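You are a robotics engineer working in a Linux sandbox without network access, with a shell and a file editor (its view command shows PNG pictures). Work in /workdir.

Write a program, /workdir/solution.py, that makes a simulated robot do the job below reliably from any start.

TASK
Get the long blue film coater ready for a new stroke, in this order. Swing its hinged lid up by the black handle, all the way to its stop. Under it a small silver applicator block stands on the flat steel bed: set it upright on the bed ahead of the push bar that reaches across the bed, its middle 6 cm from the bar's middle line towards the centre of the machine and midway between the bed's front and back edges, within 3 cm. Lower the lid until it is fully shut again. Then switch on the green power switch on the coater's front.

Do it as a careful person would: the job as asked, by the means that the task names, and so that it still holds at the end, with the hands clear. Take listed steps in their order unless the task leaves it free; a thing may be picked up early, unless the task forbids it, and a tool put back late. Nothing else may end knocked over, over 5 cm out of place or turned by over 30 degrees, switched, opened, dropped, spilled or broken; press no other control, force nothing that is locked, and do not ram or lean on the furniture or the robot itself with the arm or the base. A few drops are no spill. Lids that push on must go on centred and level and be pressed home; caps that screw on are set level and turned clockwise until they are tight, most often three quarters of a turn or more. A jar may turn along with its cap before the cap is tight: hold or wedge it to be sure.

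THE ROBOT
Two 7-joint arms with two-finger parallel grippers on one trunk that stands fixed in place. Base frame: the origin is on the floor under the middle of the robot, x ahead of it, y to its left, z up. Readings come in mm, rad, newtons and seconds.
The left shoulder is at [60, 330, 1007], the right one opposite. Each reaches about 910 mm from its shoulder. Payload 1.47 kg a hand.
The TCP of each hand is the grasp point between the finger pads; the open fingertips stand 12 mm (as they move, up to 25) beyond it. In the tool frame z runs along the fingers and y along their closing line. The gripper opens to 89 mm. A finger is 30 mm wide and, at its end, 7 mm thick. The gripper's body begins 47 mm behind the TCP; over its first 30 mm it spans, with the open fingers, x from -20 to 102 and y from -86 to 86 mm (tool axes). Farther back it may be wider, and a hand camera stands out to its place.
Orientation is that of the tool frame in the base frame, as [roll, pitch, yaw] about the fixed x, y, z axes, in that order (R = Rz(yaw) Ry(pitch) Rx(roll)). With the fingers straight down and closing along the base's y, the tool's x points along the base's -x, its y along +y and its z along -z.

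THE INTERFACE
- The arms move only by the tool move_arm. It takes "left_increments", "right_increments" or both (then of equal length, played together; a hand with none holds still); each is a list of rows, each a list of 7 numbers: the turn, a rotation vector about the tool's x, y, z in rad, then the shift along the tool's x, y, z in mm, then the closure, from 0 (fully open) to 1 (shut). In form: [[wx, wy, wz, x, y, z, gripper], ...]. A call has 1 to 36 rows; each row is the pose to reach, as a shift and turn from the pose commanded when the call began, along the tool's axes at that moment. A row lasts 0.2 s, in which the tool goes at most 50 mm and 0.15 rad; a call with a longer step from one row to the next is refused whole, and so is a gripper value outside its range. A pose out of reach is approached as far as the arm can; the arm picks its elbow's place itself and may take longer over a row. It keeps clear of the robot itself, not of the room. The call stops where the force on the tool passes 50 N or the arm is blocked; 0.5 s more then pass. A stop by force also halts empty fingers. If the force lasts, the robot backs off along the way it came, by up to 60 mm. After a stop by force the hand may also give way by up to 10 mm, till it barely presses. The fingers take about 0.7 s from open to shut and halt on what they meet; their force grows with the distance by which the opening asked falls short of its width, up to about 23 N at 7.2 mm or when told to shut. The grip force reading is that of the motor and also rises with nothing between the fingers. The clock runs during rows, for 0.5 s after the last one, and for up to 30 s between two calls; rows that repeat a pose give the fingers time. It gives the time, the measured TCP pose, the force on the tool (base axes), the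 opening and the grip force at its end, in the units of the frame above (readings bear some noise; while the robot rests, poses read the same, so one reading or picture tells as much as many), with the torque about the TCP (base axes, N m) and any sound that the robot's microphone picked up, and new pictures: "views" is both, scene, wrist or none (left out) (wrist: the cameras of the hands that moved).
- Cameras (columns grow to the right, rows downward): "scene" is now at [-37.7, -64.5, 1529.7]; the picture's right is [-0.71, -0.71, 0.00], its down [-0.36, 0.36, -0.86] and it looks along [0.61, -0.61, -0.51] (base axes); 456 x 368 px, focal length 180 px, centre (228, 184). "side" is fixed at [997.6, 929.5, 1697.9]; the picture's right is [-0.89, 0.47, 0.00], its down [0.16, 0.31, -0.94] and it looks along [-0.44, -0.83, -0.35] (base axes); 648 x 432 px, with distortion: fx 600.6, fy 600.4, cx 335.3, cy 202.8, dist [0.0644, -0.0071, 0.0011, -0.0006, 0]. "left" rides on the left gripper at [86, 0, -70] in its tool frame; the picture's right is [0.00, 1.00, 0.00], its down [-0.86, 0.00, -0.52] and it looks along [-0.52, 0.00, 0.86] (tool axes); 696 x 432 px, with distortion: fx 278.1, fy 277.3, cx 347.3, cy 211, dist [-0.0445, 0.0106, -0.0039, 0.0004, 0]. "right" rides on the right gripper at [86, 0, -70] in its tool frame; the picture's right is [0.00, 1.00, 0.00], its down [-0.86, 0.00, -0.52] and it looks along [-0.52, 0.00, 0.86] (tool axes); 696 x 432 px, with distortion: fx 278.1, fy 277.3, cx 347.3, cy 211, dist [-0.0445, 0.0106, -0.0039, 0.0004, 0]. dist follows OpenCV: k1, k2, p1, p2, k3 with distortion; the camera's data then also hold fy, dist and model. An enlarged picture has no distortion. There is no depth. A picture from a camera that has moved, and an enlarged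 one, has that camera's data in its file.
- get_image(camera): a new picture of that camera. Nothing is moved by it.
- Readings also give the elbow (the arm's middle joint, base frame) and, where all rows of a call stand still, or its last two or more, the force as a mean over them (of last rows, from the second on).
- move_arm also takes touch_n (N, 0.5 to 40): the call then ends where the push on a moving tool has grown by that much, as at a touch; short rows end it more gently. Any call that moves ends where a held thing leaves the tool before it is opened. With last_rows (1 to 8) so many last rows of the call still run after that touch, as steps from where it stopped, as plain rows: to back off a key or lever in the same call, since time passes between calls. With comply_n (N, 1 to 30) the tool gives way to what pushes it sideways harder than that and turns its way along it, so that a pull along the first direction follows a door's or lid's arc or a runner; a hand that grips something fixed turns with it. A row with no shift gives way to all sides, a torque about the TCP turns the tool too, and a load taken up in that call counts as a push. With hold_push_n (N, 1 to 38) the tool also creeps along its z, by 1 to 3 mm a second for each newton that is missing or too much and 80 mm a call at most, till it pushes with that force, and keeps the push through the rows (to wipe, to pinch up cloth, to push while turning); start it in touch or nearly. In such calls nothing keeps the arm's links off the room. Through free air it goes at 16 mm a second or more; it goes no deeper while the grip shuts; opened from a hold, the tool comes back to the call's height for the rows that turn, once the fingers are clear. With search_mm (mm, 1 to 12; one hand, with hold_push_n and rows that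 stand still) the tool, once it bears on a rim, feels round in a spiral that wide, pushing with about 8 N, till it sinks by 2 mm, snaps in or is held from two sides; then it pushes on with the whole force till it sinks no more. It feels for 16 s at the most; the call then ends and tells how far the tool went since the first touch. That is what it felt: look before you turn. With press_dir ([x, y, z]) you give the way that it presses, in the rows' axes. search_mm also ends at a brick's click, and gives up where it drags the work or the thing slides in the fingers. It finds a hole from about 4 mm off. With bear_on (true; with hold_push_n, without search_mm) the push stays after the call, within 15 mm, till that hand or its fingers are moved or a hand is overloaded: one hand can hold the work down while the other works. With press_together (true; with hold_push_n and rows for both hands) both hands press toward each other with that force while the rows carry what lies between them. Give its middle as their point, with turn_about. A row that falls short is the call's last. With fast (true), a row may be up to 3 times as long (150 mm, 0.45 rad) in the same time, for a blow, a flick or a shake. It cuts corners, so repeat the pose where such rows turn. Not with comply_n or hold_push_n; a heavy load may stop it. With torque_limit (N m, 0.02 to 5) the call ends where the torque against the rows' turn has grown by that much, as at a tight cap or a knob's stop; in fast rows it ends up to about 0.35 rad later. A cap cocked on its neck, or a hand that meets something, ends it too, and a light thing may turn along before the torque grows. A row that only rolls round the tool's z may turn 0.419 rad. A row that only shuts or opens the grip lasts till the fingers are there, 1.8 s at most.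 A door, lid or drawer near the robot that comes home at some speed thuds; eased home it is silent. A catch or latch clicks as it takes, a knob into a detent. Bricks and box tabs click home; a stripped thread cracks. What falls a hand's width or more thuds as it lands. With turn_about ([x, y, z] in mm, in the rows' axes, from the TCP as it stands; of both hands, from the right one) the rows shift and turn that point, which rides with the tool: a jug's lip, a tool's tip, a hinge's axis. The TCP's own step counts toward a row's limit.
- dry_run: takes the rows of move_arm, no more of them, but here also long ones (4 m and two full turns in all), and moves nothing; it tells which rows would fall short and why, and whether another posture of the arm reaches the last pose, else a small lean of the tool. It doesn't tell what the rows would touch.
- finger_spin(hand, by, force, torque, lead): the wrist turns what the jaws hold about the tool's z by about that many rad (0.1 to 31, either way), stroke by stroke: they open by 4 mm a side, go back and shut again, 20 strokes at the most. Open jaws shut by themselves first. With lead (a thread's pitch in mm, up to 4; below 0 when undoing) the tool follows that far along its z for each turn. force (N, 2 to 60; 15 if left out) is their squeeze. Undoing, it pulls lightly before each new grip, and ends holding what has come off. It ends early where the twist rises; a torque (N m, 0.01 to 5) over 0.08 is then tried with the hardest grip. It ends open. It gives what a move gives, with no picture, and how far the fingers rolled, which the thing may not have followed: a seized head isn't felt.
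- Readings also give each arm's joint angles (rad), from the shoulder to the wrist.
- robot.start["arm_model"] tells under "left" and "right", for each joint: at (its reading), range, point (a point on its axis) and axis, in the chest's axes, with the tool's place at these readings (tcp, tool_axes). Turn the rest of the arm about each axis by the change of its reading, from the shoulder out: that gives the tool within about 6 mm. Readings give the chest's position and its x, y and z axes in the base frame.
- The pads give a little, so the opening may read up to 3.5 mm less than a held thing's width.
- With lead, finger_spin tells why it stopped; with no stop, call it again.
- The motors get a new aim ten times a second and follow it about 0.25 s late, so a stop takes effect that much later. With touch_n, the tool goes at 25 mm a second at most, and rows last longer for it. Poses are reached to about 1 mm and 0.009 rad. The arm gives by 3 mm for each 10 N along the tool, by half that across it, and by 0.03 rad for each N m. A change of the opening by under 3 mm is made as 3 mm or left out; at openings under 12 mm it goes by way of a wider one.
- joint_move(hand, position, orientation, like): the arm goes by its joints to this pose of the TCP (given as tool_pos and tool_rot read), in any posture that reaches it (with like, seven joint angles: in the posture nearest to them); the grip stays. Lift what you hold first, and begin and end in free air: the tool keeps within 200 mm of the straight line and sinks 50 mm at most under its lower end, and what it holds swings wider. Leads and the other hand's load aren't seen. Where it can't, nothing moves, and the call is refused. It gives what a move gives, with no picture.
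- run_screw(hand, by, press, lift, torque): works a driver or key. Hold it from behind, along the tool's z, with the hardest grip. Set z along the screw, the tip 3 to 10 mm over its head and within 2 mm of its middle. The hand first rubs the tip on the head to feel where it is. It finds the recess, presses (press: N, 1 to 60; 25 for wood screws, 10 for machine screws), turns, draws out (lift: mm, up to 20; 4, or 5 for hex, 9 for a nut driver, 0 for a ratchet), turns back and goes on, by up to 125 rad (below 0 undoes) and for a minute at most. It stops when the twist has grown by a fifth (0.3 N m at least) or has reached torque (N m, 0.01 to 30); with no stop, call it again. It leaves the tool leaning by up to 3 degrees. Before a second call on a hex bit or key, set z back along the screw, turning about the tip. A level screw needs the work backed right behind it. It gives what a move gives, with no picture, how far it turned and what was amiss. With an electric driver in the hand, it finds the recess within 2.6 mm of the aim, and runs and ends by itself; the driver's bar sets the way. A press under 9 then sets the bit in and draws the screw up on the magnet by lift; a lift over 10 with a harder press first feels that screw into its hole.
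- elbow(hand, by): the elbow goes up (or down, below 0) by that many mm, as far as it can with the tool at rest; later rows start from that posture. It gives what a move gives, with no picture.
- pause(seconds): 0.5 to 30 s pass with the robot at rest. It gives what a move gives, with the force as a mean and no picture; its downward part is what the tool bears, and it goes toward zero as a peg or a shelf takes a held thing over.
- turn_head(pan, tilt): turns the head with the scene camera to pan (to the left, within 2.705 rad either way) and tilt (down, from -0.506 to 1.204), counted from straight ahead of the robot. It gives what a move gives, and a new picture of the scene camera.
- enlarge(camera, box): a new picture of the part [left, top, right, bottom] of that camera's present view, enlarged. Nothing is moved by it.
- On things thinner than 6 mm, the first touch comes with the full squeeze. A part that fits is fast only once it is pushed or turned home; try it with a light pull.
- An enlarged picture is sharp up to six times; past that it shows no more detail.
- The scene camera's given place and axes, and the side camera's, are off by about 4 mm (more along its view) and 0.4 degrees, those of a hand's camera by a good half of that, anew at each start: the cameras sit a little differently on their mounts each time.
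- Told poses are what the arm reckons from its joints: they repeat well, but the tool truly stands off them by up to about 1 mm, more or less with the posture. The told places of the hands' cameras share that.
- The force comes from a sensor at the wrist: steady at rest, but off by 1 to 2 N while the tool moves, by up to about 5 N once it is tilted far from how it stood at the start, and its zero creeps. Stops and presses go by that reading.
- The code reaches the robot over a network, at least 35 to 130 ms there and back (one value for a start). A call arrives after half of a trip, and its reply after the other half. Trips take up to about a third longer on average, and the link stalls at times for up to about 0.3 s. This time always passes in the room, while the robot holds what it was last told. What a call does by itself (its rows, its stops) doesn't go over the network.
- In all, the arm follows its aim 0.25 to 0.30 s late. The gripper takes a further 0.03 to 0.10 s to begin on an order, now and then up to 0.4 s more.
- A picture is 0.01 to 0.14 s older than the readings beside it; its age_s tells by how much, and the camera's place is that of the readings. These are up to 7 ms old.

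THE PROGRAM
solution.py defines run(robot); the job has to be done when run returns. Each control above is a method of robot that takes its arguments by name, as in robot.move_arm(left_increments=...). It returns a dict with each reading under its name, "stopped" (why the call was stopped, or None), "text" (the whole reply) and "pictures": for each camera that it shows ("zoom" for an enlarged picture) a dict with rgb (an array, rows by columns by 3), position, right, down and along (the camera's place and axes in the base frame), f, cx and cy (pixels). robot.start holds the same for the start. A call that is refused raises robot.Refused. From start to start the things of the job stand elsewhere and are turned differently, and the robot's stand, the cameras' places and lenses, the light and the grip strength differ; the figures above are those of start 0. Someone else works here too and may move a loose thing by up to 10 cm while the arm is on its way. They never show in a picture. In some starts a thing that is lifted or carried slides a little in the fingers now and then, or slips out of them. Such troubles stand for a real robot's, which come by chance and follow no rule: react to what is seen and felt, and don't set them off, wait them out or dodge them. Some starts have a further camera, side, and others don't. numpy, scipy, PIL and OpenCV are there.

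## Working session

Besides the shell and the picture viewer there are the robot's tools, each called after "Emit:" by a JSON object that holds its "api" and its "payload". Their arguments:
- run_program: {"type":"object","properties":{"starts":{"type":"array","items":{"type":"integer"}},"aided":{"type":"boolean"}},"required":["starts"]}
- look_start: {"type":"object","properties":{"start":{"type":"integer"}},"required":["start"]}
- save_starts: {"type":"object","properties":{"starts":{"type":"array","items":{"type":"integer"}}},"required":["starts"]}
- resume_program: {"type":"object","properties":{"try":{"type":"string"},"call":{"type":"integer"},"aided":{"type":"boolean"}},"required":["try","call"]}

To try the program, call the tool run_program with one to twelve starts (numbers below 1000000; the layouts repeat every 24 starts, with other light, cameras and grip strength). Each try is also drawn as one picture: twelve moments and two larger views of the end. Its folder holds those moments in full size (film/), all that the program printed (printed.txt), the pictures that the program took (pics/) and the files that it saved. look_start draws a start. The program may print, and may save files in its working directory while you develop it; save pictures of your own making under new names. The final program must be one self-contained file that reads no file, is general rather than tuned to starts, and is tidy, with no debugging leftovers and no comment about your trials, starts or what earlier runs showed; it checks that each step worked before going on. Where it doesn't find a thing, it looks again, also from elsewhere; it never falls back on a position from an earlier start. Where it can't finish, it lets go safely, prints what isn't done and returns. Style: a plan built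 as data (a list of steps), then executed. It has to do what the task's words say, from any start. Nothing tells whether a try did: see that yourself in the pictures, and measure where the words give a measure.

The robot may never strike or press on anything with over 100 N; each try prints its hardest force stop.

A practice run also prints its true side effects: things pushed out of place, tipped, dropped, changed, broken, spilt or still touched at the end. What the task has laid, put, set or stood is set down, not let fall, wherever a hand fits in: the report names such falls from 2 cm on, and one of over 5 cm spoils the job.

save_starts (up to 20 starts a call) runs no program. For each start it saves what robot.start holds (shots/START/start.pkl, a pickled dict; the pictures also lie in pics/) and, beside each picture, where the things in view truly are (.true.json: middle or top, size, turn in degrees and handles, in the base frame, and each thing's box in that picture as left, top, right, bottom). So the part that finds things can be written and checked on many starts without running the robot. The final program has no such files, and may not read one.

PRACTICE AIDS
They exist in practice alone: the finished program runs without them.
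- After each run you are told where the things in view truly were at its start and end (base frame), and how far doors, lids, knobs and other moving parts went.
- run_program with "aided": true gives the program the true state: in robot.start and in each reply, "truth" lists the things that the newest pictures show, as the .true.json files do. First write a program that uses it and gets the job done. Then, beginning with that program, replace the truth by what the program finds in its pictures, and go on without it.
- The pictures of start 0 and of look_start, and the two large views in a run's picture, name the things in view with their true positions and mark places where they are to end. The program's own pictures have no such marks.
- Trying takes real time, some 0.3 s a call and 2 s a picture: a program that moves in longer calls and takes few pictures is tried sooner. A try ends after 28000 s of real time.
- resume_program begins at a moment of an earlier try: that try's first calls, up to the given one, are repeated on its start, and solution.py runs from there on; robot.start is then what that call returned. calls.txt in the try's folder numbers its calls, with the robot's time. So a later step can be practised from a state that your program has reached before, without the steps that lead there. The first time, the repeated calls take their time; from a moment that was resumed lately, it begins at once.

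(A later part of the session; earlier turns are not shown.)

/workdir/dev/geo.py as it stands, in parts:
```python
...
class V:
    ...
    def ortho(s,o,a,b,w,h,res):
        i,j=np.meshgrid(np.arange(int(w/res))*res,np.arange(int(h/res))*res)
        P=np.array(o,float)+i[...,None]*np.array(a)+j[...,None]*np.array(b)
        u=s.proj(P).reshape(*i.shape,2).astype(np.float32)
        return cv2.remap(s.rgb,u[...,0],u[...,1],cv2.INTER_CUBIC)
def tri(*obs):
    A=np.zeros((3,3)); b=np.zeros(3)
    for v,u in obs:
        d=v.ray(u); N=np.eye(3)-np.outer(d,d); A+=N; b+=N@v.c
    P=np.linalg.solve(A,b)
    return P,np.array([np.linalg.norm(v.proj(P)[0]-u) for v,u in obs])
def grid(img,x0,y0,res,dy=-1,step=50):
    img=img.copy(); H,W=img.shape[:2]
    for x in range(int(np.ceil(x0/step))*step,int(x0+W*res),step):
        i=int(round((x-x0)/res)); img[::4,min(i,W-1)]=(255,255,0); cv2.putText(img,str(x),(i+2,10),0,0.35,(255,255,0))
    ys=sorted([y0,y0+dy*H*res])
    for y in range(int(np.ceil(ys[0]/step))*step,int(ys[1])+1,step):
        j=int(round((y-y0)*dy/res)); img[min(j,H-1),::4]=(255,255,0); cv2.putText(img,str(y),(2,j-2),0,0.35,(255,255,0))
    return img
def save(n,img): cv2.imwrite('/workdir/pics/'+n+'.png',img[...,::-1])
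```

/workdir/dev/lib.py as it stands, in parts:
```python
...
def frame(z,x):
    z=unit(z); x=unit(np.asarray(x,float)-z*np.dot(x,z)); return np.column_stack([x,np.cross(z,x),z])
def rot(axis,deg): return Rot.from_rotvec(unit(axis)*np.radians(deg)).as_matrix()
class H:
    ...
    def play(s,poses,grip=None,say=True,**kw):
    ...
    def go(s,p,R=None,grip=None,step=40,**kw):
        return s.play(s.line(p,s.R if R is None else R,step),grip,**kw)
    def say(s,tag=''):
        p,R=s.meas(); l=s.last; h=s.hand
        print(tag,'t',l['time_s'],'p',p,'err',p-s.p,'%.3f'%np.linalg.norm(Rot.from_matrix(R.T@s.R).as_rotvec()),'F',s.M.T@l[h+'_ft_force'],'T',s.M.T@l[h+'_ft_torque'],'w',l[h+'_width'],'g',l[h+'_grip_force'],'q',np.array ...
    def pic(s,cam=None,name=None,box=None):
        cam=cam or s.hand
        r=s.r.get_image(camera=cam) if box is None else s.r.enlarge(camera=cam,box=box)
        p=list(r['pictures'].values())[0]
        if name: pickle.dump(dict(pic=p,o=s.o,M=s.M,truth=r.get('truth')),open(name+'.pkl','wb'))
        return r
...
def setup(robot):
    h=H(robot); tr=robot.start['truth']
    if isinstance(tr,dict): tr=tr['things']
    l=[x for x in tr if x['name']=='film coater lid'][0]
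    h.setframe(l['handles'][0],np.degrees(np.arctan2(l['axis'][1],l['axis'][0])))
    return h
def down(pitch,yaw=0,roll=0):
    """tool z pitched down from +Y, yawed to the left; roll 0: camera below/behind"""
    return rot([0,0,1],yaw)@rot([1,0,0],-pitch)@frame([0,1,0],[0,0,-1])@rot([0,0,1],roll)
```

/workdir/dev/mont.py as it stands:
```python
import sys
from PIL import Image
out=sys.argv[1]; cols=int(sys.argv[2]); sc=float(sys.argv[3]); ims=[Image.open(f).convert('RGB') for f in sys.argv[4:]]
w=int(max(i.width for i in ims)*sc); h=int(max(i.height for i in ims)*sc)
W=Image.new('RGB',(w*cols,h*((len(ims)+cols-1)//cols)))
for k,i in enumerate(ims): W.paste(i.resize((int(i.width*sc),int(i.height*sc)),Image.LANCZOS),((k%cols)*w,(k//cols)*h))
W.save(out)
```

View /workdir/pics/m.png

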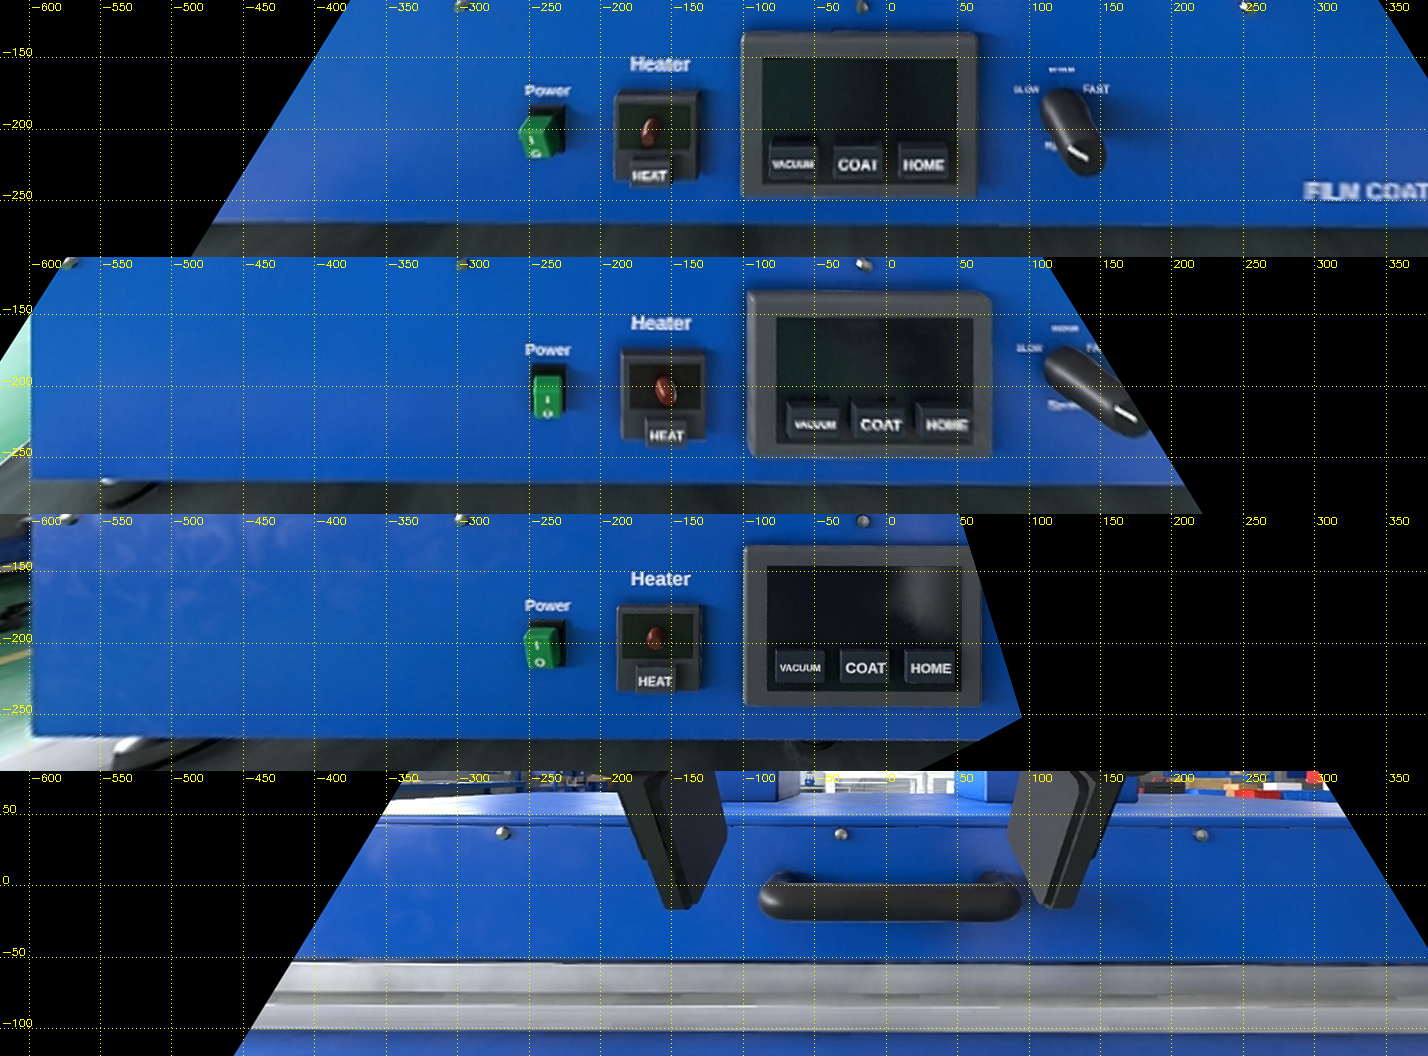

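```bash
cd /workdir/dev; cat > e2.py <<'E'
PIV=np.array([0,364.,-7])
def hp(th): return PIV+rot([1,0,0],-th)@(-PIV)
def lidR(pitch,yaw=0): return rot([1,0,0],-pitch)@rot([0,0,1],yaw)@frame([0,1,0],[-1,0,0])
def pitch(th): return 25+th*15/75
def run(robot):
    h=setup(robot)
    R=lidR(pitch(0))
    h.go([0,-110,110],lidR(55),grip=0.35)
    h.go(-60*R[:,2],R); h.pic(name='g0')
    h.go([0,0,0],R,step=15,touch_n=10); h.pic(name='g1')
    h.play([(h.p,h.R)],grip=1.0)
    for a,b in ((0,4),(4,10),(10,20),(20,30),(30,40),(40,50),(50,60),(60,70),(70,73),(73,75),(75,76)):
        r=h.play([(hp(t),lidR(pitch(t))) for t in np.linspace(a,b,max(2,int((b-a)/2)+1))[1:]]+[(hp(b),lidR(pitch(b)))]*2,say=False)
        h.say(str(b))
        if r['stopped']: break
        if b in (40,76):
            r=h.pic('scene'); print([t['now'] for t in r['truth'] if t['name']=='film coater lid'])
    h.play([(h.p,h.R)],grip=0.35)
    h.go(h.p-70*h.R[:,2])
    r=h.pic('scene','s1'); print(r['truth'])
    h.pic('side')
E
cat lib.py e2.py > ../solution.py
```

```text
(no output)
```

Emit:
{"api": "run_program", "payload": {"starts": [0], "aided": true}}

```text
start 0: the program ran to its end; ended at 32 s after 23 calls; force stops 0; side effects: none; picture: runs/005_start0/film.png
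truly, at the start (base frame, mm): film coater lid middle [610.0, -547.0, 1128.0], turned to -0.0 degrees (shut 0.0, open 75.0); film coater power switch middle [601.0, -219.0, 892.0], turned to -12.0 degrees (shut -12.0, open 12.0); film coater speed dial middle [341.0, -468.0, 906.0], turned to 0.0 degrees (shut 0.0, open 120.0); film coater home button middle [412.0, -400.0, 885.0], slid to -0.0 (shut 0.0, open 2.0); film coater coat button middle [443.0, -369.0, 885.0], slid to -0.0 (shut 0.0, open 2.0); film coater vacuum button middle [473.0, -339.0, 885.0], slid to -0.0 (shut 0.0, open 2.0); film coater heat button middle [543.0, -272.0, 874.0], slid to -0.0 (shut 0.0, open 2.0)
truly, at the end (base frame, mm): film coater lid middle [710.0, -647.0, 1250.0], turned to 68.6 degrees (shut 0.0, open 75.0); film applicator middle [693.0, -472.0, 1050.0], turned -135.0 degrees; film coater starting mark top [803.0, -336.0, 1038.0], turned -135.0 degrees; film coater power switch middle [601.0, -219.0, 892.0], turned to -12.0 degrees (shut -12.0, open 12.0)
truly, parts that move: film coater lid turns from 0 (shut) to 75 (open) degrees: -0 at the start, -0 to 68.6 on the way, 68.6 at the end; film coater power switch turns from -12 (shut) to 12 (open) degrees: -12 at the start, -12 to -12 on the way, -12 at the end; film coater speed dial turns from 0 (shut) to 120 (open) degrees: 0 at the start, 0 to 0 on the way, 0 at the end; film coater home button slides from 0 (shut) to 2 (open) mm: -0 at the start, -0 to -0 on the way, -0 at the end; film coater coat button slides from 0 (shut) to 2 (open) mm: -0 at the start, -0 to -0 on the way, -0 at the end; film coater vacuum button slides from 0 (shut) to 2 (open) mm: -0 at the start, -0 to -0 on the way, -0 at the end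; film coater heat button slides from 0 (shut) to 2 (open) mm: -0 at the start, -0 to -0 on the way, -0 at the end
15. -412.  189.] 
40 t 19.9 p [ -0.07  88.32 230.8 ] err [-0.07 -1.34 -1.54] 0.008 F [-0.07 -4.31 -5.5 ] T [ 0.15 -0.05 -0.12] w 21.5 g 23.1 q [ 0.1  -0.43 -0.12  1.85 -0.79  1.03 -0.64] elb [ 286. -380.  203.] 
[39.6]
50 t 22.0 p [ -0.21 133.71 275.  ] err [-0.21 -1.67 -1.34] 0.008 F [ 0.07 -4.45 -4.5 ] T [ 0.05 -0.06 -0.15] w 21.5 g 22.4 q [ 0.1  -0.24 -0.2   1.55 -0.68  1.09 -0.8 ] elb [ 245. -343.  212.] 
60 t 24.0 p [ -0.21 186.46 310.6 ] err [-0.21 -1.6  -1.13] 0.006 F [-0.21 -3.61 -3.8 ] T [ 0.   -0.07 -0.12] w 21.5 g 23.0 q [ 0.07  0.01 -0.29  1.18 -0.48  1.17 -1.  ] elb [ 194. -291.  208.] 
70 t 25.6 p [ -0.14 235.89 333.9 ] err [ -0.14 -10.19  -3.54] 0.005 F [-2.9  -1.48 -1.1 ] T [ 0.05  0.15 -0.17] w 21.5 g 23.3 q [-0.17  0.49 -0.32  0.38 -0.15  1.46 -1.23] elb [ 132. -180.  151.] 
73 t 26.5 p [ -0.14 236.32 334.  ] err [ -0.14 -27.96  -9.14] 0.014 F [-3.54 -3.82 -1.  ] T [ 0.05  0.08 -0.23] w 21.5 g 23.0 q [-0.17  0.48 -0.33  0.39 -0.15  1.45 -1.23] elb [ 133. -183.  152.] 
75 t 27.5 p [ -0.28 237.16 334.1 ] err [ -0.28 -39.39 -12.31] 0.022 F [-3.75 -4.03  0.4 ] T [ 0.07  0.04 -0.22] w 21.5 g 22.6 q [-0.17  0.48 -0.33  0.39 -0.15  1.45 -1.23] elb [ 133. -183.  152.] 
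76 t 28.3 p [ -0.28 237.45 334.1 ] err [ -0.28 -45.29 -13.78] 0.027 F [-4.24 -4.1   1.  ] T [ 0.08 -0.01 -0.27] w 21.5 g 22.4 q [-0.17  0.49 -0.33  0.38 -0.15  1.45 -1.23] elb [ 132. -180.  151.] 
[68.5]
 t 30.1 p [ -0.14 237.45 334.3 ] err [ -0.14 -45.29 -13.58] 0.027 F [-0.78 -0.49 -0.8 ] T [ 0.18 -0.08 -0.08] w 58.0 g 0.1 q [-0.17  0.49 -0.33  0.38 -0.15  1.45 -1.23] elb [ 133. -181.  151.] 
 t 31.7 p [  0.64 229.6  338.4 ] err [  0.64   0.33 -54.66] 0.027 F [-1.06 -0.49 -1.3 ] T [ 0.19 -0.08 -0.1 ] w 58.0 g 0.1 q [-0.11  0.41 -0.38  0.5  -0.15  1.41 -1.23] elb [ 137. -199.  164.] 
[{'name': 'film coater lid', 'centre': [710.0, -647.0, 1250.0], 'handles': [[625.0, -579.0, 1426.0]], 'moves': 'turns', 'axis': [0.71, 0.71, 0.0], 'pivot': [727.0, -656.0, 1085.0], 'now': 68.6, 'shut_open': [0.0, 75.0]}, {'name': 'film applicator', 'centre': [693.0, -472.0, 1050.0], 'size': [50.0, 100.0, 40.0], 'yaw': -135.0, 'tilt': 0, 'foot_top_z': [1030.0, 1070.0]}, {'name': 'film coater starting mark', 'top': [803.0, -336.0, 1038.0], 'size': [64.0, 110.0], 'yaw': -135.0}, {'name': 'film coater power switch', 'centre': [601.0, -219.0, 892.0], 'handles': [[597.0, -215.0, 900.0]], 'moves': 'turns', 'axis': [0.71, 0.71, 0.0], 'pivot': [602.0, -221.0, 892.0], 'now': -12.0, 'shut_open': [-12.0, 12.0]}]
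```

```bash
cd /workdir; head -12 runs/005_start0/printed.txt | cut -c1-220; ls runs/005_start0/pics runs/005_start0/film
```

```text
 t 4.6 p [  -0.28 -109.32  110.2 ] err [-0.28  0.68  0.2 ] 0.003 F [-0.28 -0.28 -0.9 ] T [ 0.13 -0.03  0.01] w 58.0 g 0.1 q [ 0.27 -0.75  0.07  2.17 -0.5   1.44 -0.46] elb [ 363. -420.  165.] 
 t 6.2 p [  0.14 -54.59  26.1 ] err [ 0.14 -0.21  0.74] 0.003 F [-1.27 -0.99 -1.6 ] T [ 0.29 -0.05 -0.14] w 58.0 g 0.0 q [ 0.1  -0.9   0.18  2.71 -1.06  0.92 -0.02] elb [ 371. -471.  137.] 
 t 9.4 p [0.14 0.28 0.4 ] err [0.14 0.28 0.4 ] 0.005 F [-1.27 -1.13 -1.9 ] T [ 0.35 -0.05 -0.15] w 58.0 g 0.0 q [-0.01 -0.74  0.09  2.69 -1.26  0.74  0.09] elb [ 331. -455.  167.] 
 t 10.7 p [0.21 0.35 0.5 ] err [0.21 0.35 0.5 ] 0.003 F [-1.06 -0.64 -1.2 ] T [ 0.21 -0.18 -0.08] w 21.5 g 22.8 q [-0.01 -0.74  0.09  2.69 -1.26  0.74  0.09] elb [ 331. -455.  167.] 
4 t 12.2 p [ 0.21  0.78 15.6 ] err [ 0.21 -0.6  -9.77] 0.017 F [ -3.61  -3.75 -16.3 ] T [ 0.22 -0.01 -0.19] w 21.5 g 22.7 q [ 0.01 -0.75  0.07  2.65 -1.19  0.77  0.  ] elb [ 336. -453.  166.] 
10 t 13.8 p [ 0.21  4.03 53.8 ] err [ 0.21 -2.72 -9.3 ] 0.013 F [ -0.85  -9.48 -15.1 ] T [ 0.13 -0.04 -0.18] w 21.5 g 23.2 q [ 0.04 -0.75  0.04  2.56 -1.1   0.83 -0.13] elb [ 339. -450.  165.] 
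20 t 15.8 p [  0.14  20.36 119.1 ] err [ 0.14 -3.98 -4.97] 0.013 F [  2.33 -13.22  -9.8 ] T [ 0.07  0.04 -0.19] w 21.5 g 23.0 q [ 0.07 -0.69  0.    2.35 -0.98  0.92 -0.32] elb [ 334. -434.  174.] 
30 t 17.8 p [ -0.07  49.29 177.8 ] err [-0.07 -2.98 -3.26] 0.009 F [ 1.13 -9.62 -7.4 ] T [ 0.08  0.02 -0.13] w 21.5 g 23.0 q [ 0.08 -0.58 -0.05  2.12 -0.89  0.98 -0.48] elb [ 315. -412.  189.] 
40 t 19.9 p [ -0.07  88.32 230.8 ] err [-0.07 -1.34 -1.54] 0.008 F [-0.07 -4.31 -5.5 ] T [ 0.15 -0.05 -0.12] w 21.5 g 23.1 q [ 0.1  -0.43 -0.12  1.85 -0.79  1.03 -0.64] elb [ 286. -380.  203.] 
[39.6]
50 t 22.0 p [ -0.21 133.71 275.  ] err [-0.21 -1.67 -1.34] 0.008 F [ 0.07 -4.45 -4.5 ] T [ 0.05 -0.06 -0.15] w 21.5 g 22.4 q [ 0.1  -0.24 -0.2   1.55 -0.68  1.09 -0.8 ] elb [ 245. -343.  212.] 
60 t 24.0 p [ -0.21 186.46 310.6 ] err [-0.21 -1.6  -1.13] 0.006 F [-0.21 -3.61 -3.8 ] T [ 0.   -0.07 -0.12] w 21.5 g 23.0 q [ 0.07  0.01 -0.29  1.18 -0.48  1.17 -1.  ] elb [ 194. -291.  208.] 
runs/005_start0/film:
00_0s.png
01_6s.png
02_6s.png
03_12s.png
04_18s.png
05_20s.png
06_20s.png
07_26s.png
08_28s.png
09_32s.png
10_32s.png
11_32s.png

runs/005_start0/pics:
000_left.json
000_left.png
000_right.json
000_right.png
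000_scene.json
000_scene.png
000_side.json
000_side.png
004_right.json
004_right.png
006_right.json
006_right.png
015_scene.json
015_scene.png
023_scene.json
023_scene.png
026_scene.json
026_scene.png
027_side.json
027_side.png
```

View /workdir/runs/005_start0/film.png

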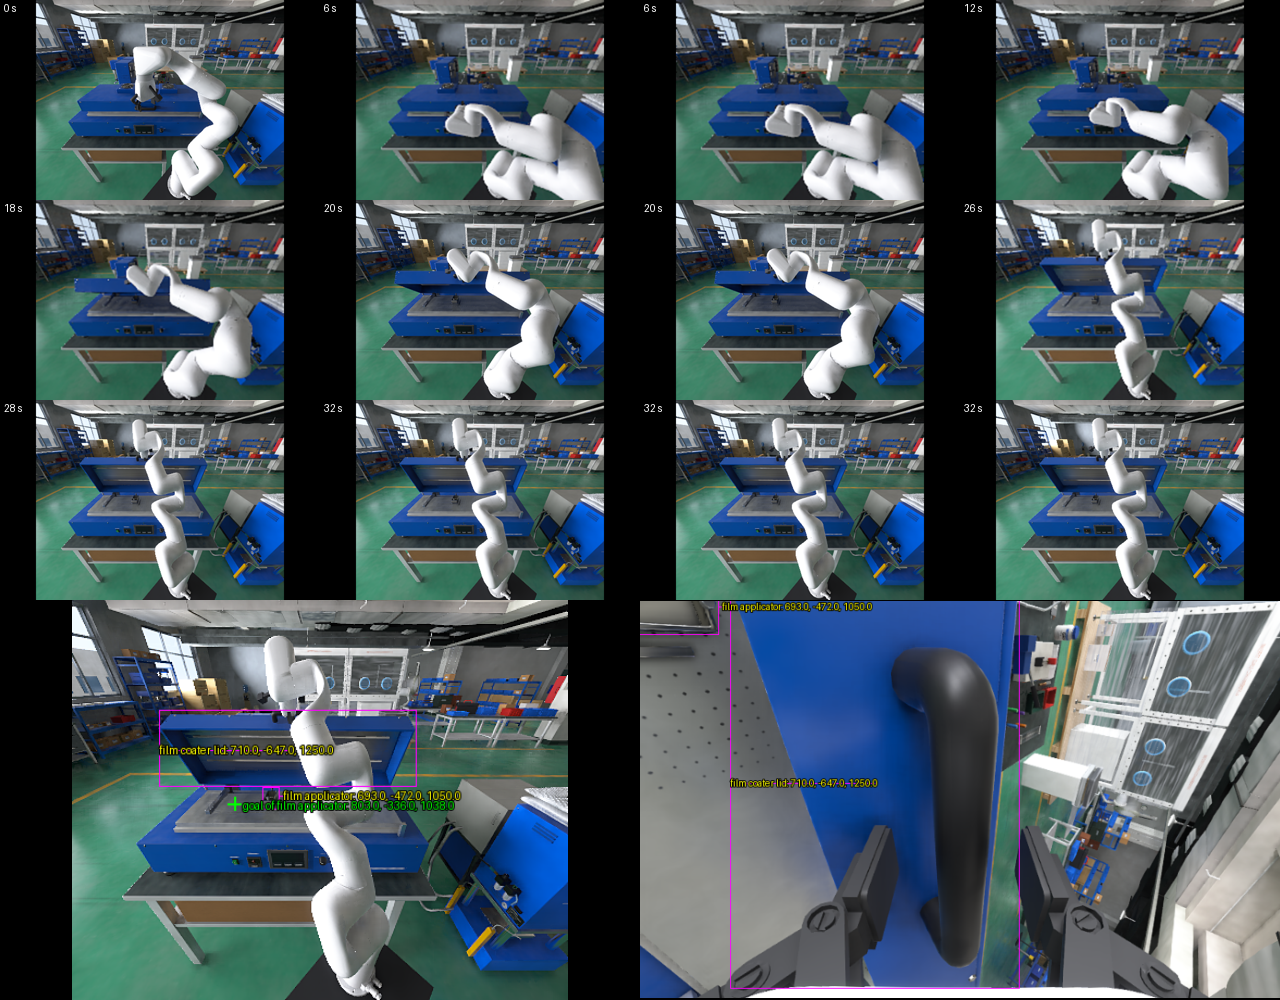

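```bash
cd /workdir/dev; cat >> lib.py <<'E'
PIV=np.array([0,364.,-7])
def hp(th): return PIV+rot([1,0,0],-th)@(-PIV)
def lidR(h,pitch,yaw=0): return rot([1,0,0],-pitch)@rot([0,0,1],yaw)@frame([0,1,0],[-1 if h.hand=='right' else 1,0,0])
def over(pitch,yaw=0): return down(pitch,yaw,180)
def now(r,n): return [t.get('now') for t in r['truth'] if t['name']==n]
E
cat > e3.py <<'E'
def run(robot):
    h=setup(robot)
    R=lidR(h,22)
    h.go([0,-110,110],lidR(h,55),grip=0.4)
    h.go(-60*R[:,2],R)
    h.go([0,0,0],R,step=15,touch_n=10)
    h.play([(h.p,h.R)],grip=1.0)
    for a,b in ((0,20),(20,50),(50,70),(70,73),(73,74),(74,75),(75,76),(76,77),(77,75)):
        r=h.play([(hp(t),R) for t in np.linspace(a,b,max(2,int((b-a)/2)+1))[1:]]+[(hp(b),R)]*2,say=False)
        h.say(str(b))
        if r['stopped']: break
    h.go(h.p+5*rot([1,0,0],-22)[:,2],grip=0.58)
    h.go(h.p-70*h.R[:,2])
    h.pic('scene','s1')
    h.go([0,110,300],lidR(h,30))
    h.go([-60,70,170],over(35),grip=0); h.pic(name='i0')
    h.go([-130,110,70],over(45)); h.pic(name='i1')
    h.go([-280,100,70],over(40)); h.pic(name='i2')
    h.go([-280,110,40],over(35,35)); h.pic(name='i3')
    h.go([100,100,90],over(40)); r=h.pic(name='i4')
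    h.go([0,120,40],over(35,60)); r=h.pic(name='i5')
    for t in r['truth']: print(t)
E
cat lib.py e3.py > ../solution.py
```

```text
(no output)
```

Emit:
{"api": "run_program", "payload": {"starts": [0], "aided": true}}

```text
start 0: the program ran to its end; ended at 48 s after 28 calls; force stops 1, the hardest at 50 N; side effects: none; picture: runs/006_start0/film.png
truly, at the start (base frame, mm): film coater lid middle [610.0, -547.0, 1128.0], turned to -0.0 degrees (shut 0.0, open 75.0); film coater power switch middle [601.0, -219.0, 892.0], turned to -12.0 degrees (shut -12.0, open 12.0); film coater speed dial middle [341.0, -468.0, 906.0], turned to 0.0 degrees (shut 0.0, open 120.0); film coater home button middle [412.0, -400.0, 885.0], slid to -0.0 (shut 0.0, open 2.0); film coater coat button middle [443.0, -369.0, 885.0], slid to -0.0 (shut 0.0, open 2.0); film coater vacuum button middle [473.0, -339.0, 885.0], slid to -0.0 (shut 0.0, open 2.0); film coater heat button middle [543.0, -272.0, 874.0], slid to -0.0 (shut 0.0, open 2.0)
truly, at the end (base frame, mm): film coater lid middle [723.0, -660.0, 1251.0], turned to 75.0 degrees (shut 0.0, open 75.0); film applicator middle [693.0, -472.0, 1050.0], turned -135.0 degrees; film coater starting mark top [803.0, -336.0, 1038.0], turned -135.0 degrees; film coater power switch middle [601.0, -219.0, 892.0], turned to -12.0 degrees (shut -12.0, open 12.0); film coater coat button middle [443.0, -369.0, 885.0], slid to -0.0 (shut 0.0, open 2.0); film coater home button middle [412.0, -400.0, 885.0], slid to -0.0 (shut 0.0, open 2.0); film coater vacuum button middle [473.0, -339.0, 885.0], slid to -0.0 (shut 0.0, open 2.0); film coater speed dial middle [341.0, -468.0, 906.0], turned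 to 0.0 degrees (shut 0.0, open 120.0); film coater heat button middle [543.0, -272.0, 874.0], slid to -0.0 (shut 0.0, open 2.0); film coater push bar middle [866.0, -307.0, 1055.0], slid to 0.0 (shut 0.0, open 200.0)
truly, parts that move: film coater lid turns from 0 (shut) to 75 (open) degrees: -0 at the start, -0 to 75 on the way, 75 at the end; film coater power switch turns from -12 (shut) to 12 (open) degrees: -12 at the start, -12 to -12 on the way, -12 at the end; film coater speed dial turns from 0 (shut) to 120 (open) degrees: 0 at the start, 0 to 0 on the way, 0 at the end; film coater home button slides from 0 (shut) to 2 (open) mm: -0 at the start, -0 to -0 on the way, -0 at the end; film coater coat button slides from 0 (shut) to 2 (open) mm: -0 at the start, -0 to -0 on the way, -0 at the end; film coater vacuum button slides from 0 (shut) to 2 (open) mm: -0 at the start, -0 to -0 on the way, -0 at the end; film coater heat button slides from 0 (shut) to 2 (open) mm: -0 at the start, -0 to -0 on the way, -0 at the end; film coater push bar slides from 0 (shut) to 200 (open) mm: 0 at the start, 0 to 0 on the way, 0 at the end
0 q [ 0.1   0.33  0.24  1.36 -0.93  1.15  1.35] elb [ 106. -257.  176.] 
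 t 42.5 p [-280.51  111.37   38.7 ] err [-0.51  1.37 -1.3 ] 0.002 F [ 0.   -0.57 -0.8 ] T [ 0.13  0.07 -0.03] w 88.7 g 0.1 q [-0.16  0.14  0.23  1.83 -0.77  0.31  0.85] elb [ 161. -272.  198.] 
 t 45.4 p [ 99.56 100.69  88.9 ] err [-0.44  0.69 -1.1 ] 0.004 F [-0.92 -0.49 -1.2 ] T [ 0.18 -0.07 -0.09] w 88.7 g 0.0 q [-0.34 -0.61 -0.07  2.36 -0.57  0.63  0.7 ] elb [ 281. -450.  185.] 
 t 48.0 p [ -0.64 121.13  39.6 ] err [-0.64  1.13 -0.4 ] 0.003 F [ 0.71 -0.42  0.  ] T [0.04 0.08 0.01] w 88.7 g 0.2 q [ 0.72 -0.76 -1.01  2.32 -0.19  0.44 -0.55] elb [ 408. -305.  146.] 
{'name': 'film coater lid', 'centre': [723.0, -660.0, 1251.0], 'handles': [[653.0, -607.0, 1438.0]], 'moves': 'turns', 'axis': [0.71, 0.71, 0.0], 'pivot': [727.0, -656.0, 1085.0], 'now': 75.0, 'shut_open': [0.0, 75.0]}
{'name': 'film applicator', 'centre': [693.0, -472.0, 1050.0], 'size': [50.0, 100.0, 40.0], 'yaw': -135.0, 'tilt': 0, 'foot_top_z': [1030.0, 1070.0]}
{'name': 'film coater starting mark', 'top': [803.0, -336.0, 1038.0], 'size': [64.0, 110.0], 'yaw': -135.0}
{'name': 'film coater power switch', 'centre': [601.0, -219.0, 892.0], 'handles': [[597.0, -215.0, 900.0]], 'moves': 'turns', 'axis': [0.71, 0.71, 0.0], 'pivot': [602.0, -221.0, 892.0], 'now': -12.0, 'shut_open': [-12.0, 12.0]}
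{'name': 'film coater coat button', 'centre': [443.0, -369.0, 885.0], 'handles': [[442.0, -368.0, 885.0]], 'moves': 'slides', 'axis': [0.71, -0.71, 0.0], 'now': -0.0, 'shut_open': [0.0, 2.0]}
{'name': 'film coater home button', 'centre': [412.0, -400.0, 885.0], 'handles': [[411.0, -398.0, 885.0]], 'moves': 'slides', 'axis': [0.71, -0.71, 0.0], 'now': -0.0, 'shut_open': [0.0, 2.0]}
{'name': 'film coater vacuum button', 'centre': [473.0, -339.0, 885.0], 'handles': [[472.0, -338.0, 885.0]], 'moves': 'slides', 'axis': [0.71, -0.71, 0.0], 'now': -0.0, 'shut_open': [0.0, 2.0]}
{'name': 'film coater speed dial', 'centre': [341.0, -468.0, 906.0], 'handles': [[339.0, -466.0, 906.0]], 'moves': 'turns', 'axis': [0.71, -0.71, 0.0], 'pivot': [350.0, -477.0, 906.0], 'now': 0.0, 'shut_open': [0.0, 120.0]}
{'name': 'film coater heat button', 'centre': [543.0, -272.0, 874.0], 'handles': [[541.0, -271.0, 874.0]], 'moves': 'slides', 'axis': [0.71, -0.71, 0.0], 'now': -0.0, 'shut_open': [0.0, 2.0]}
{'name': 'film coater push bar', 'centre': [866.0, -307.0, 1055.0], 'moves': 'slides', 'axis': [-0.71, -0.71, 0.0], 'now': 0.0, 'shut_open': [0.0, 200.0]}
```

```bash
cd /workdir; head -20 runs/006_start0/printed.txt | cut -c1-260; python3 dev/mont.py pics/m.png 2 1 $(ls runs/006_start0/pics/0*_right.png | tail -6)
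```

```text
 t 4.6 p [   0.   -109.88  110.1 ] err [0.   0.12 0.1 ] 0.003 F [-0.28 -0.14 -0.9 ] T [ 0.12 -0.02  0.01] w 52.8 g 0.1 q [ 0.28 -0.75  0.07  2.17 -0.5   1.44 -0.46] elb [ 363. -420.  164.] 
 t 6.3 p [ -0.28 -55.72  22.  ] err [-0.28 -0.09 -0.48] 0.002 F [-1.34 -1.06 -2.2 ] T [ 0.37 -0.05 -0.16] w 52.8 g 0.0 q [ 0.08 -0.91  0.21  2.74 -1.11  0.9   0.04] elb [ 368. -477.  135.] 
 t 9.4 p [-0.21  0.07  0.5 ] err [-0.21  0.07  0.5 ] 0.002 F [-1.41 -1.13 -2.  ] T [ 0.36 -0.05 -0.17] w 52.8 g 0.0 q [-0.04 -0.74  0.12  2.71 -1.33  0.74  0.17] elb [ 327. -460.  166.] 
 t 10.6 p [-0.28  0.42  0.4 ] err [-0.28  0.42  0.4 ] 0.002 F [-1.34  0.07  0.5 ] T [ 0.37  0.01 -0.15] w 21.5 g 23.4 q [-0.04 -0.74  0.12  2.71 -1.34  0.74  0.17] elb [ 327. -460.  166.] 
20 t 13.6 p [ -0.35  20.58 119.7 ] err [-0.35 -3.77 -4.37] 0.016 F [  1.48 -10.39 -11.2 ] T [ 0.11  0.08 -0.28] w 21.5 g 23.1 q [ 0.01 -0.72  0.05  2.42 -1.12  0.84 -0.19] elb [ 332. -448.  170.] 
50 t 17.7 p [ -0.28 134.07 275.7 ] err [-0.28 -1.32 -0.64] 0.011 F [-1.63 -3.61 -7.2 ] T [ 0.15  0.11 -0.3 ] w 21.5 g 23.0 q [ 0.03 -0.35 -0.13  1.78 -0.93  0.85 -0.59] elb [ 265. -368.  208.] 
70 t 20.7 p [ -0.42 245.22 338.1 ] err [-0.42 -0.86  0.66] 0.009 F [-2.12 -1.56 -4.6 ] T [ 0.14  0.13 -0.3 ] w 21.5 g 22.9 q [-0.02  0.07 -0.3   1.22 -0.6   0.83 -0.92] elb [ 187. -277.  204.] 
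73 t 21.9 p [ -0.42 263.19 343.6 ] err [-0.42 -1.09  0.46] 0.008 F [-2.33 -2.33 -3.9 ] T [ 0.17  0.1  -0.29] w 21.5 g 22.8 q [-0.05  0.14 -0.31  1.11 -0.53  0.83 -0.98] elb [ 173. -259.  198.] 
74 t 23.2 p [ -0.35 269.62 345.3 ] err [-0.35 -0.78  0.47] 0.008 F [-1.63 -3.61 -5.  ] T [ 0.13  0.1  -0.31] w 21.5 g 22.8 q [-0.07  0.18 -0.31  1.07 -0.5   0.84 -1.  ] elb [ 169. -252.  195.] 
75 t 24.4 p [ -0.49 274.99 346.5 ] err [-0.49 -1.56  0.09] 0.007 F [-1.2 -5.3 -6.6] T [ 0.37  0.14 -0.27] w 21.5 g 23.1 q [-0.08  0.2  -0.31  1.03 -0.48  0.84 -1.01] elb [ 165. -246.  192.] 
76 t 25.6 p [ -0.57 275.35 346.4 ] err [-0.57 -7.39 -1.48] 0.011 F [  3.46 -25.1  -15.5 ] T [ 0.23  0.14 -0.25] w 21.5 g 22.7 q [-0.08  0.21 -0.31  1.02 -0.47  0.85 -1.02] elb [ 165. -244.  191.] 
77 t 26.6 p [ -1.27 278.18 345.1 ] err [0. 0. 0.] 0.000 F [-0.49 -7.42 -6.1 ] T [ 0.4  -0.11 -0.33] w 21.2 g 22.6 q [-0.09  0.22 -0.31  1.01 -0.46  0.85 -1.03] elb [ 163. -241.  190.] stopped in row 3 (right hand): the force on the tool passed its limit at 50 
 t 28.0 p [ -1.91 281.22 348.8 ] err [-0.64  1.17 -0.94] 0.002 F [-1.41 -1.27 -2.  ] T [ 0.36 -0.05 -0.16] w 37.1 g 0.0 q [-0.1   0.25 -0.3   0.96 -0.43  0.87 -1.04] elb [ 159. -235.  187.] 
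 t 29.2 p [ -1.41 216.52 376.4 ] err [-0.19  1.04 -0.35] 0.002 F [-1.13 -1.41 -1.8 ] T [ 0.35 -0.06 -0.11] w 37.1 g 0.0 q [ 0.01  0.07 -0.28  1.09 -0.58  0.96 -0.97] elb [ 184. -279.  204.] 
 t 31.5 p [ -0.85 112.01 299.3 ] err [-0.85  2.01 -0.7 ] 0.006 F [-1.41 -0.85 -1.7 ] T [ 0.29 -0.08 -0.16] w 37.1 g 0.1 q [ 0.09 -0.31 -0.13  1.61 -0.77  1.06 -0.74] elb [ 260. -358.  210.] 
 t 35.8 p [-60.74  71.06 169.4 ] err [-0.74  1.06 -0.6 ] 0.004 F [-0.85 -0.71 -1.6 ] T [ 0.27 -0.06 -0.08] w 88.7 g 0.1 q [-0.09 -0.37  0.12  1.95 -0.76  0.97  1.08] elb [ 256. -386.  207.] 
 t 37.4 p [-130.53  111.16   69.  ] err [-0.53  1.16 -1.  ] 0.003 F [-1.06 -0.35 -1.  ] T [ 0.14 -0.08 -0.09] w 88.7 g 0.0 q [-0.08 -0.08  0.14  1.84 -0.7   0.93  1.14] elb [ 199. -320.  211.] 
 t 39.7 p [-279.66  101.19   69.1 ] err [ 0.34  1.19 -0.9 ] 0.002 F [-0.92 -0.92 -1.4 ] T [ 0.25 -0.07 -0.08] w 88.7 g 0.0 q [ 0.1   0.33  0.24  1.36 -0.93  1.15  1.35] elb [ 106. -257.  176.] 
 t 42.5 p [-280.51  111.37   38.7 ] err [-0.51  1.37 -1.3 ] 0.002 F [ 0.   -0.57 -0.8 ] T [ 0.13  0.07 -0.03] w 88.7 g 0.1 q [-0.16  0.14  0.23  1.83 -0.77  0.31  0.85] elb [ 161. -272.  198.] 
 t 45.4 p [ 99.56 100.69  88.9 ] err [-0.44  0.69 -1.1 ] 0.004 F [-0.92 -0.49 -1.2 ] T [ 0.18 -0.07 -0.09] w 88.7 g 0.0 q [-0.34 -0.61 -0.07  2.36 -0.57  0.63  0.7 ] elb [ 281. -450.  185.] 
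```

View /workdir/pics/m.png

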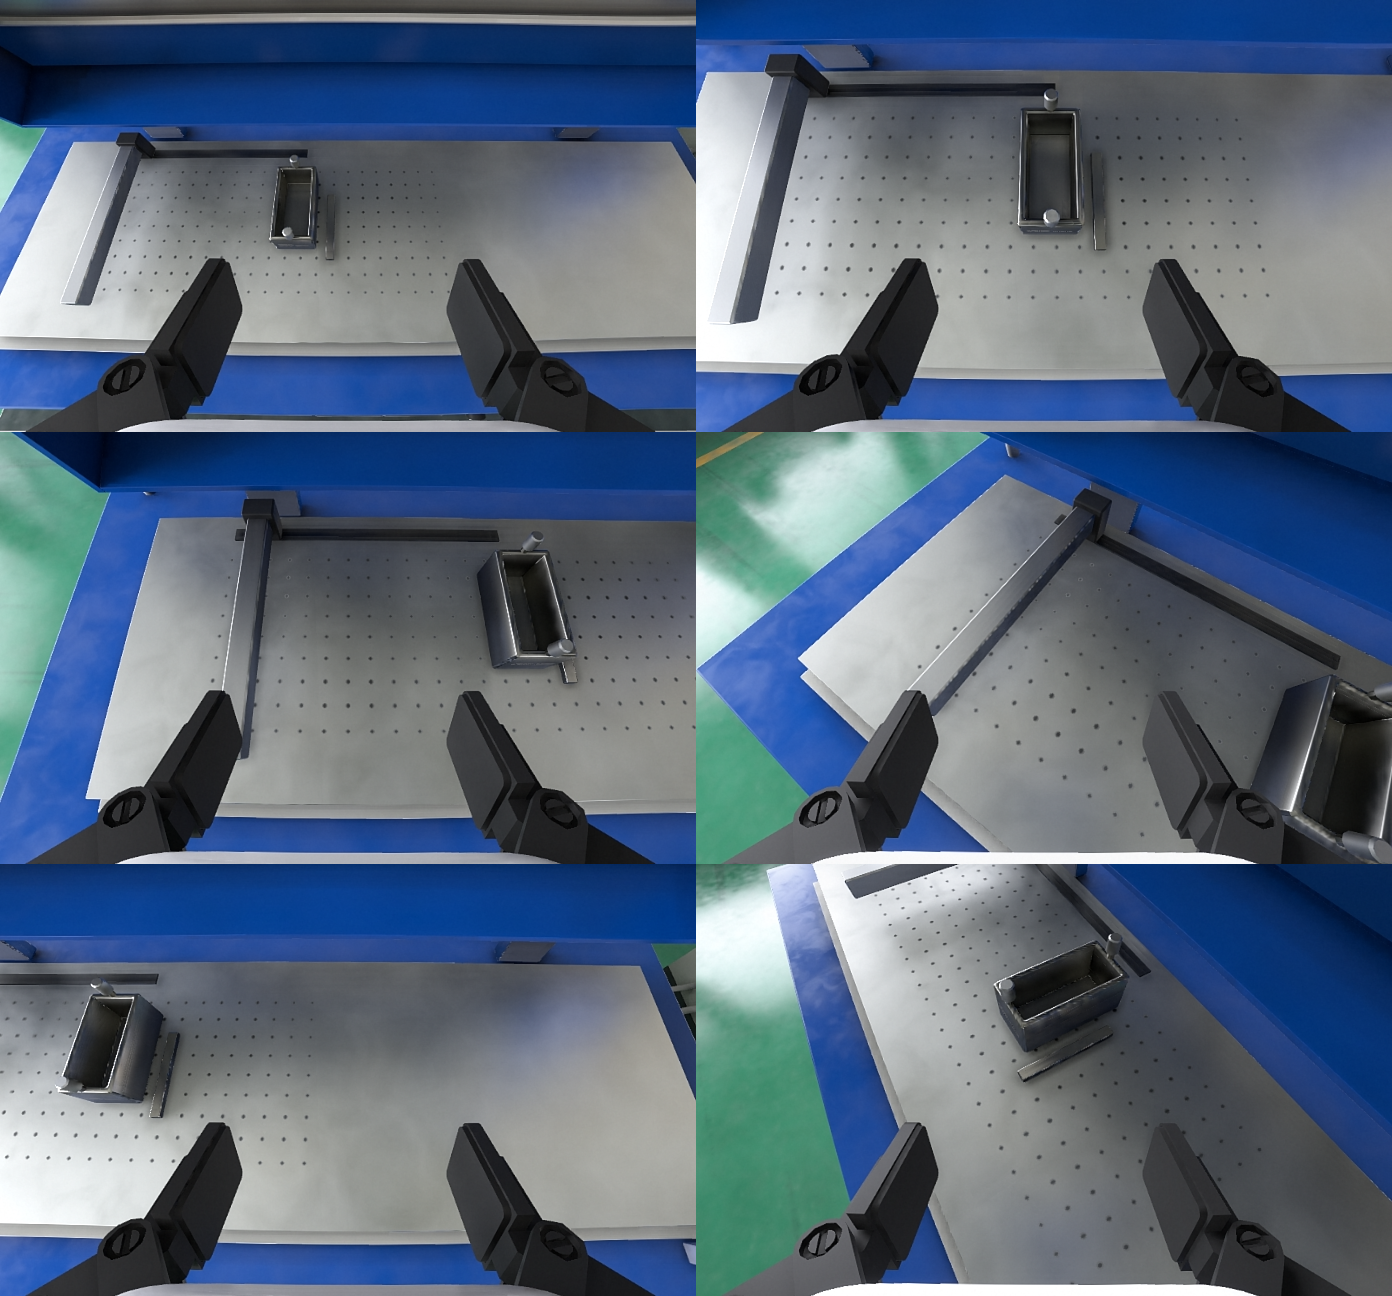

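```bash
cd /workdir/dev; cat > t2.py <<'E'
from geo import *
v=[V(f'../runs/006_start0/i{i}.pkl') for i in range(6)]
o=lambda i,x,y:(v[i],(x-696*(i%2),y-432*(i//2)))
for n,ob in dict(
 backknob=[o(0,294,158),o(1,1051,94),o(2,536,537),o(4,98,986),o(5,1115,938)],
 frontknob=[o(0,287,231),o(1,1051,216),o(2,566,647),o(5,1005,984)],
 bedBL=[o(0,73,142),o(1,707,72),o(2,160,518),o(3,1005,475)],
 bedFL=[o(2,87,799),o(3,799,659)],
 bedBR=[o(0,671,141),o(4,640,966)],
 barFLtop=[o(0,61,302),o(1,709,322),o(5,845,881)],
 barFRtop=[o(0,77,303),o(1,731,322),o(2,240,758),o(5,849,882)],
 barFRbot=[o(0,91,304),o(1,755,320),o(2,249,756),o(5,856,897)],
 stripF=[o(0,330,259),o(1,1101,248),o(2,571,681),o(4,155,1116),o(5,1021,1075)],
 stripB=[o(0,331,196),o(1,1096,154),o(4,172,1034),o(5,1109,1029)],
 railend=[o(0,307,150),o(1,1055,84),o(2,498,530),o(3,1340,656),o(4,158,974)],
 carrTL=[o(0,119,133),o(1,769,55),o(2,245,499)],
 ).items(): print(n,*tri(*ob))
ims=[grid(v[i].ortho([-520,380,-62],[1,0,0],[0,-1,0],720,360,1),-520,380,1) for i in (0,1,2,4)]
save('m',np.vstack([np.hstack(ims[:2]),np.hstack(ims[2:])]))
E
python3 t2.py
```

```text
backknob [-125.3  256.4   -3.6] [0.8 2.  0.3 2.6 0.3]
frontknob [-125.8  161.6   -1.9] [0.8 1.3 1.6 0.8]
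bedBL [-488.5  329.7  -61.4] [0.5 0.8 0.5 1.2]
bedFL [-492.    49.7  -65.5] [0.1 0.1]
bedBR [456.7 331.9 -66.1] [0.1 0.1]
barFLtop [-388.1   85.8  -40.7] [2.8 3.3 2.4]
barFRtop [-356.4   87.6  -27.8] [0.7 3.2 1.7 2.3]
barFRbot [-354.5   87.2  -42.8] [0.6 2.2 0.3 0.7]
stripF [-82.2 146.3 -57.1] [0.7 0.8 0.2 0.9 0.7]
stripB [-82.5 233.  -56.4] [0.5 0.6 0.5 0.8]
railend [-119.   311.2  -59.7] [0.9 0.4 1.  0.5 0.8]
carrTL [-375.7  311.8  -19.4] [0.3 0.4 0. ]
```

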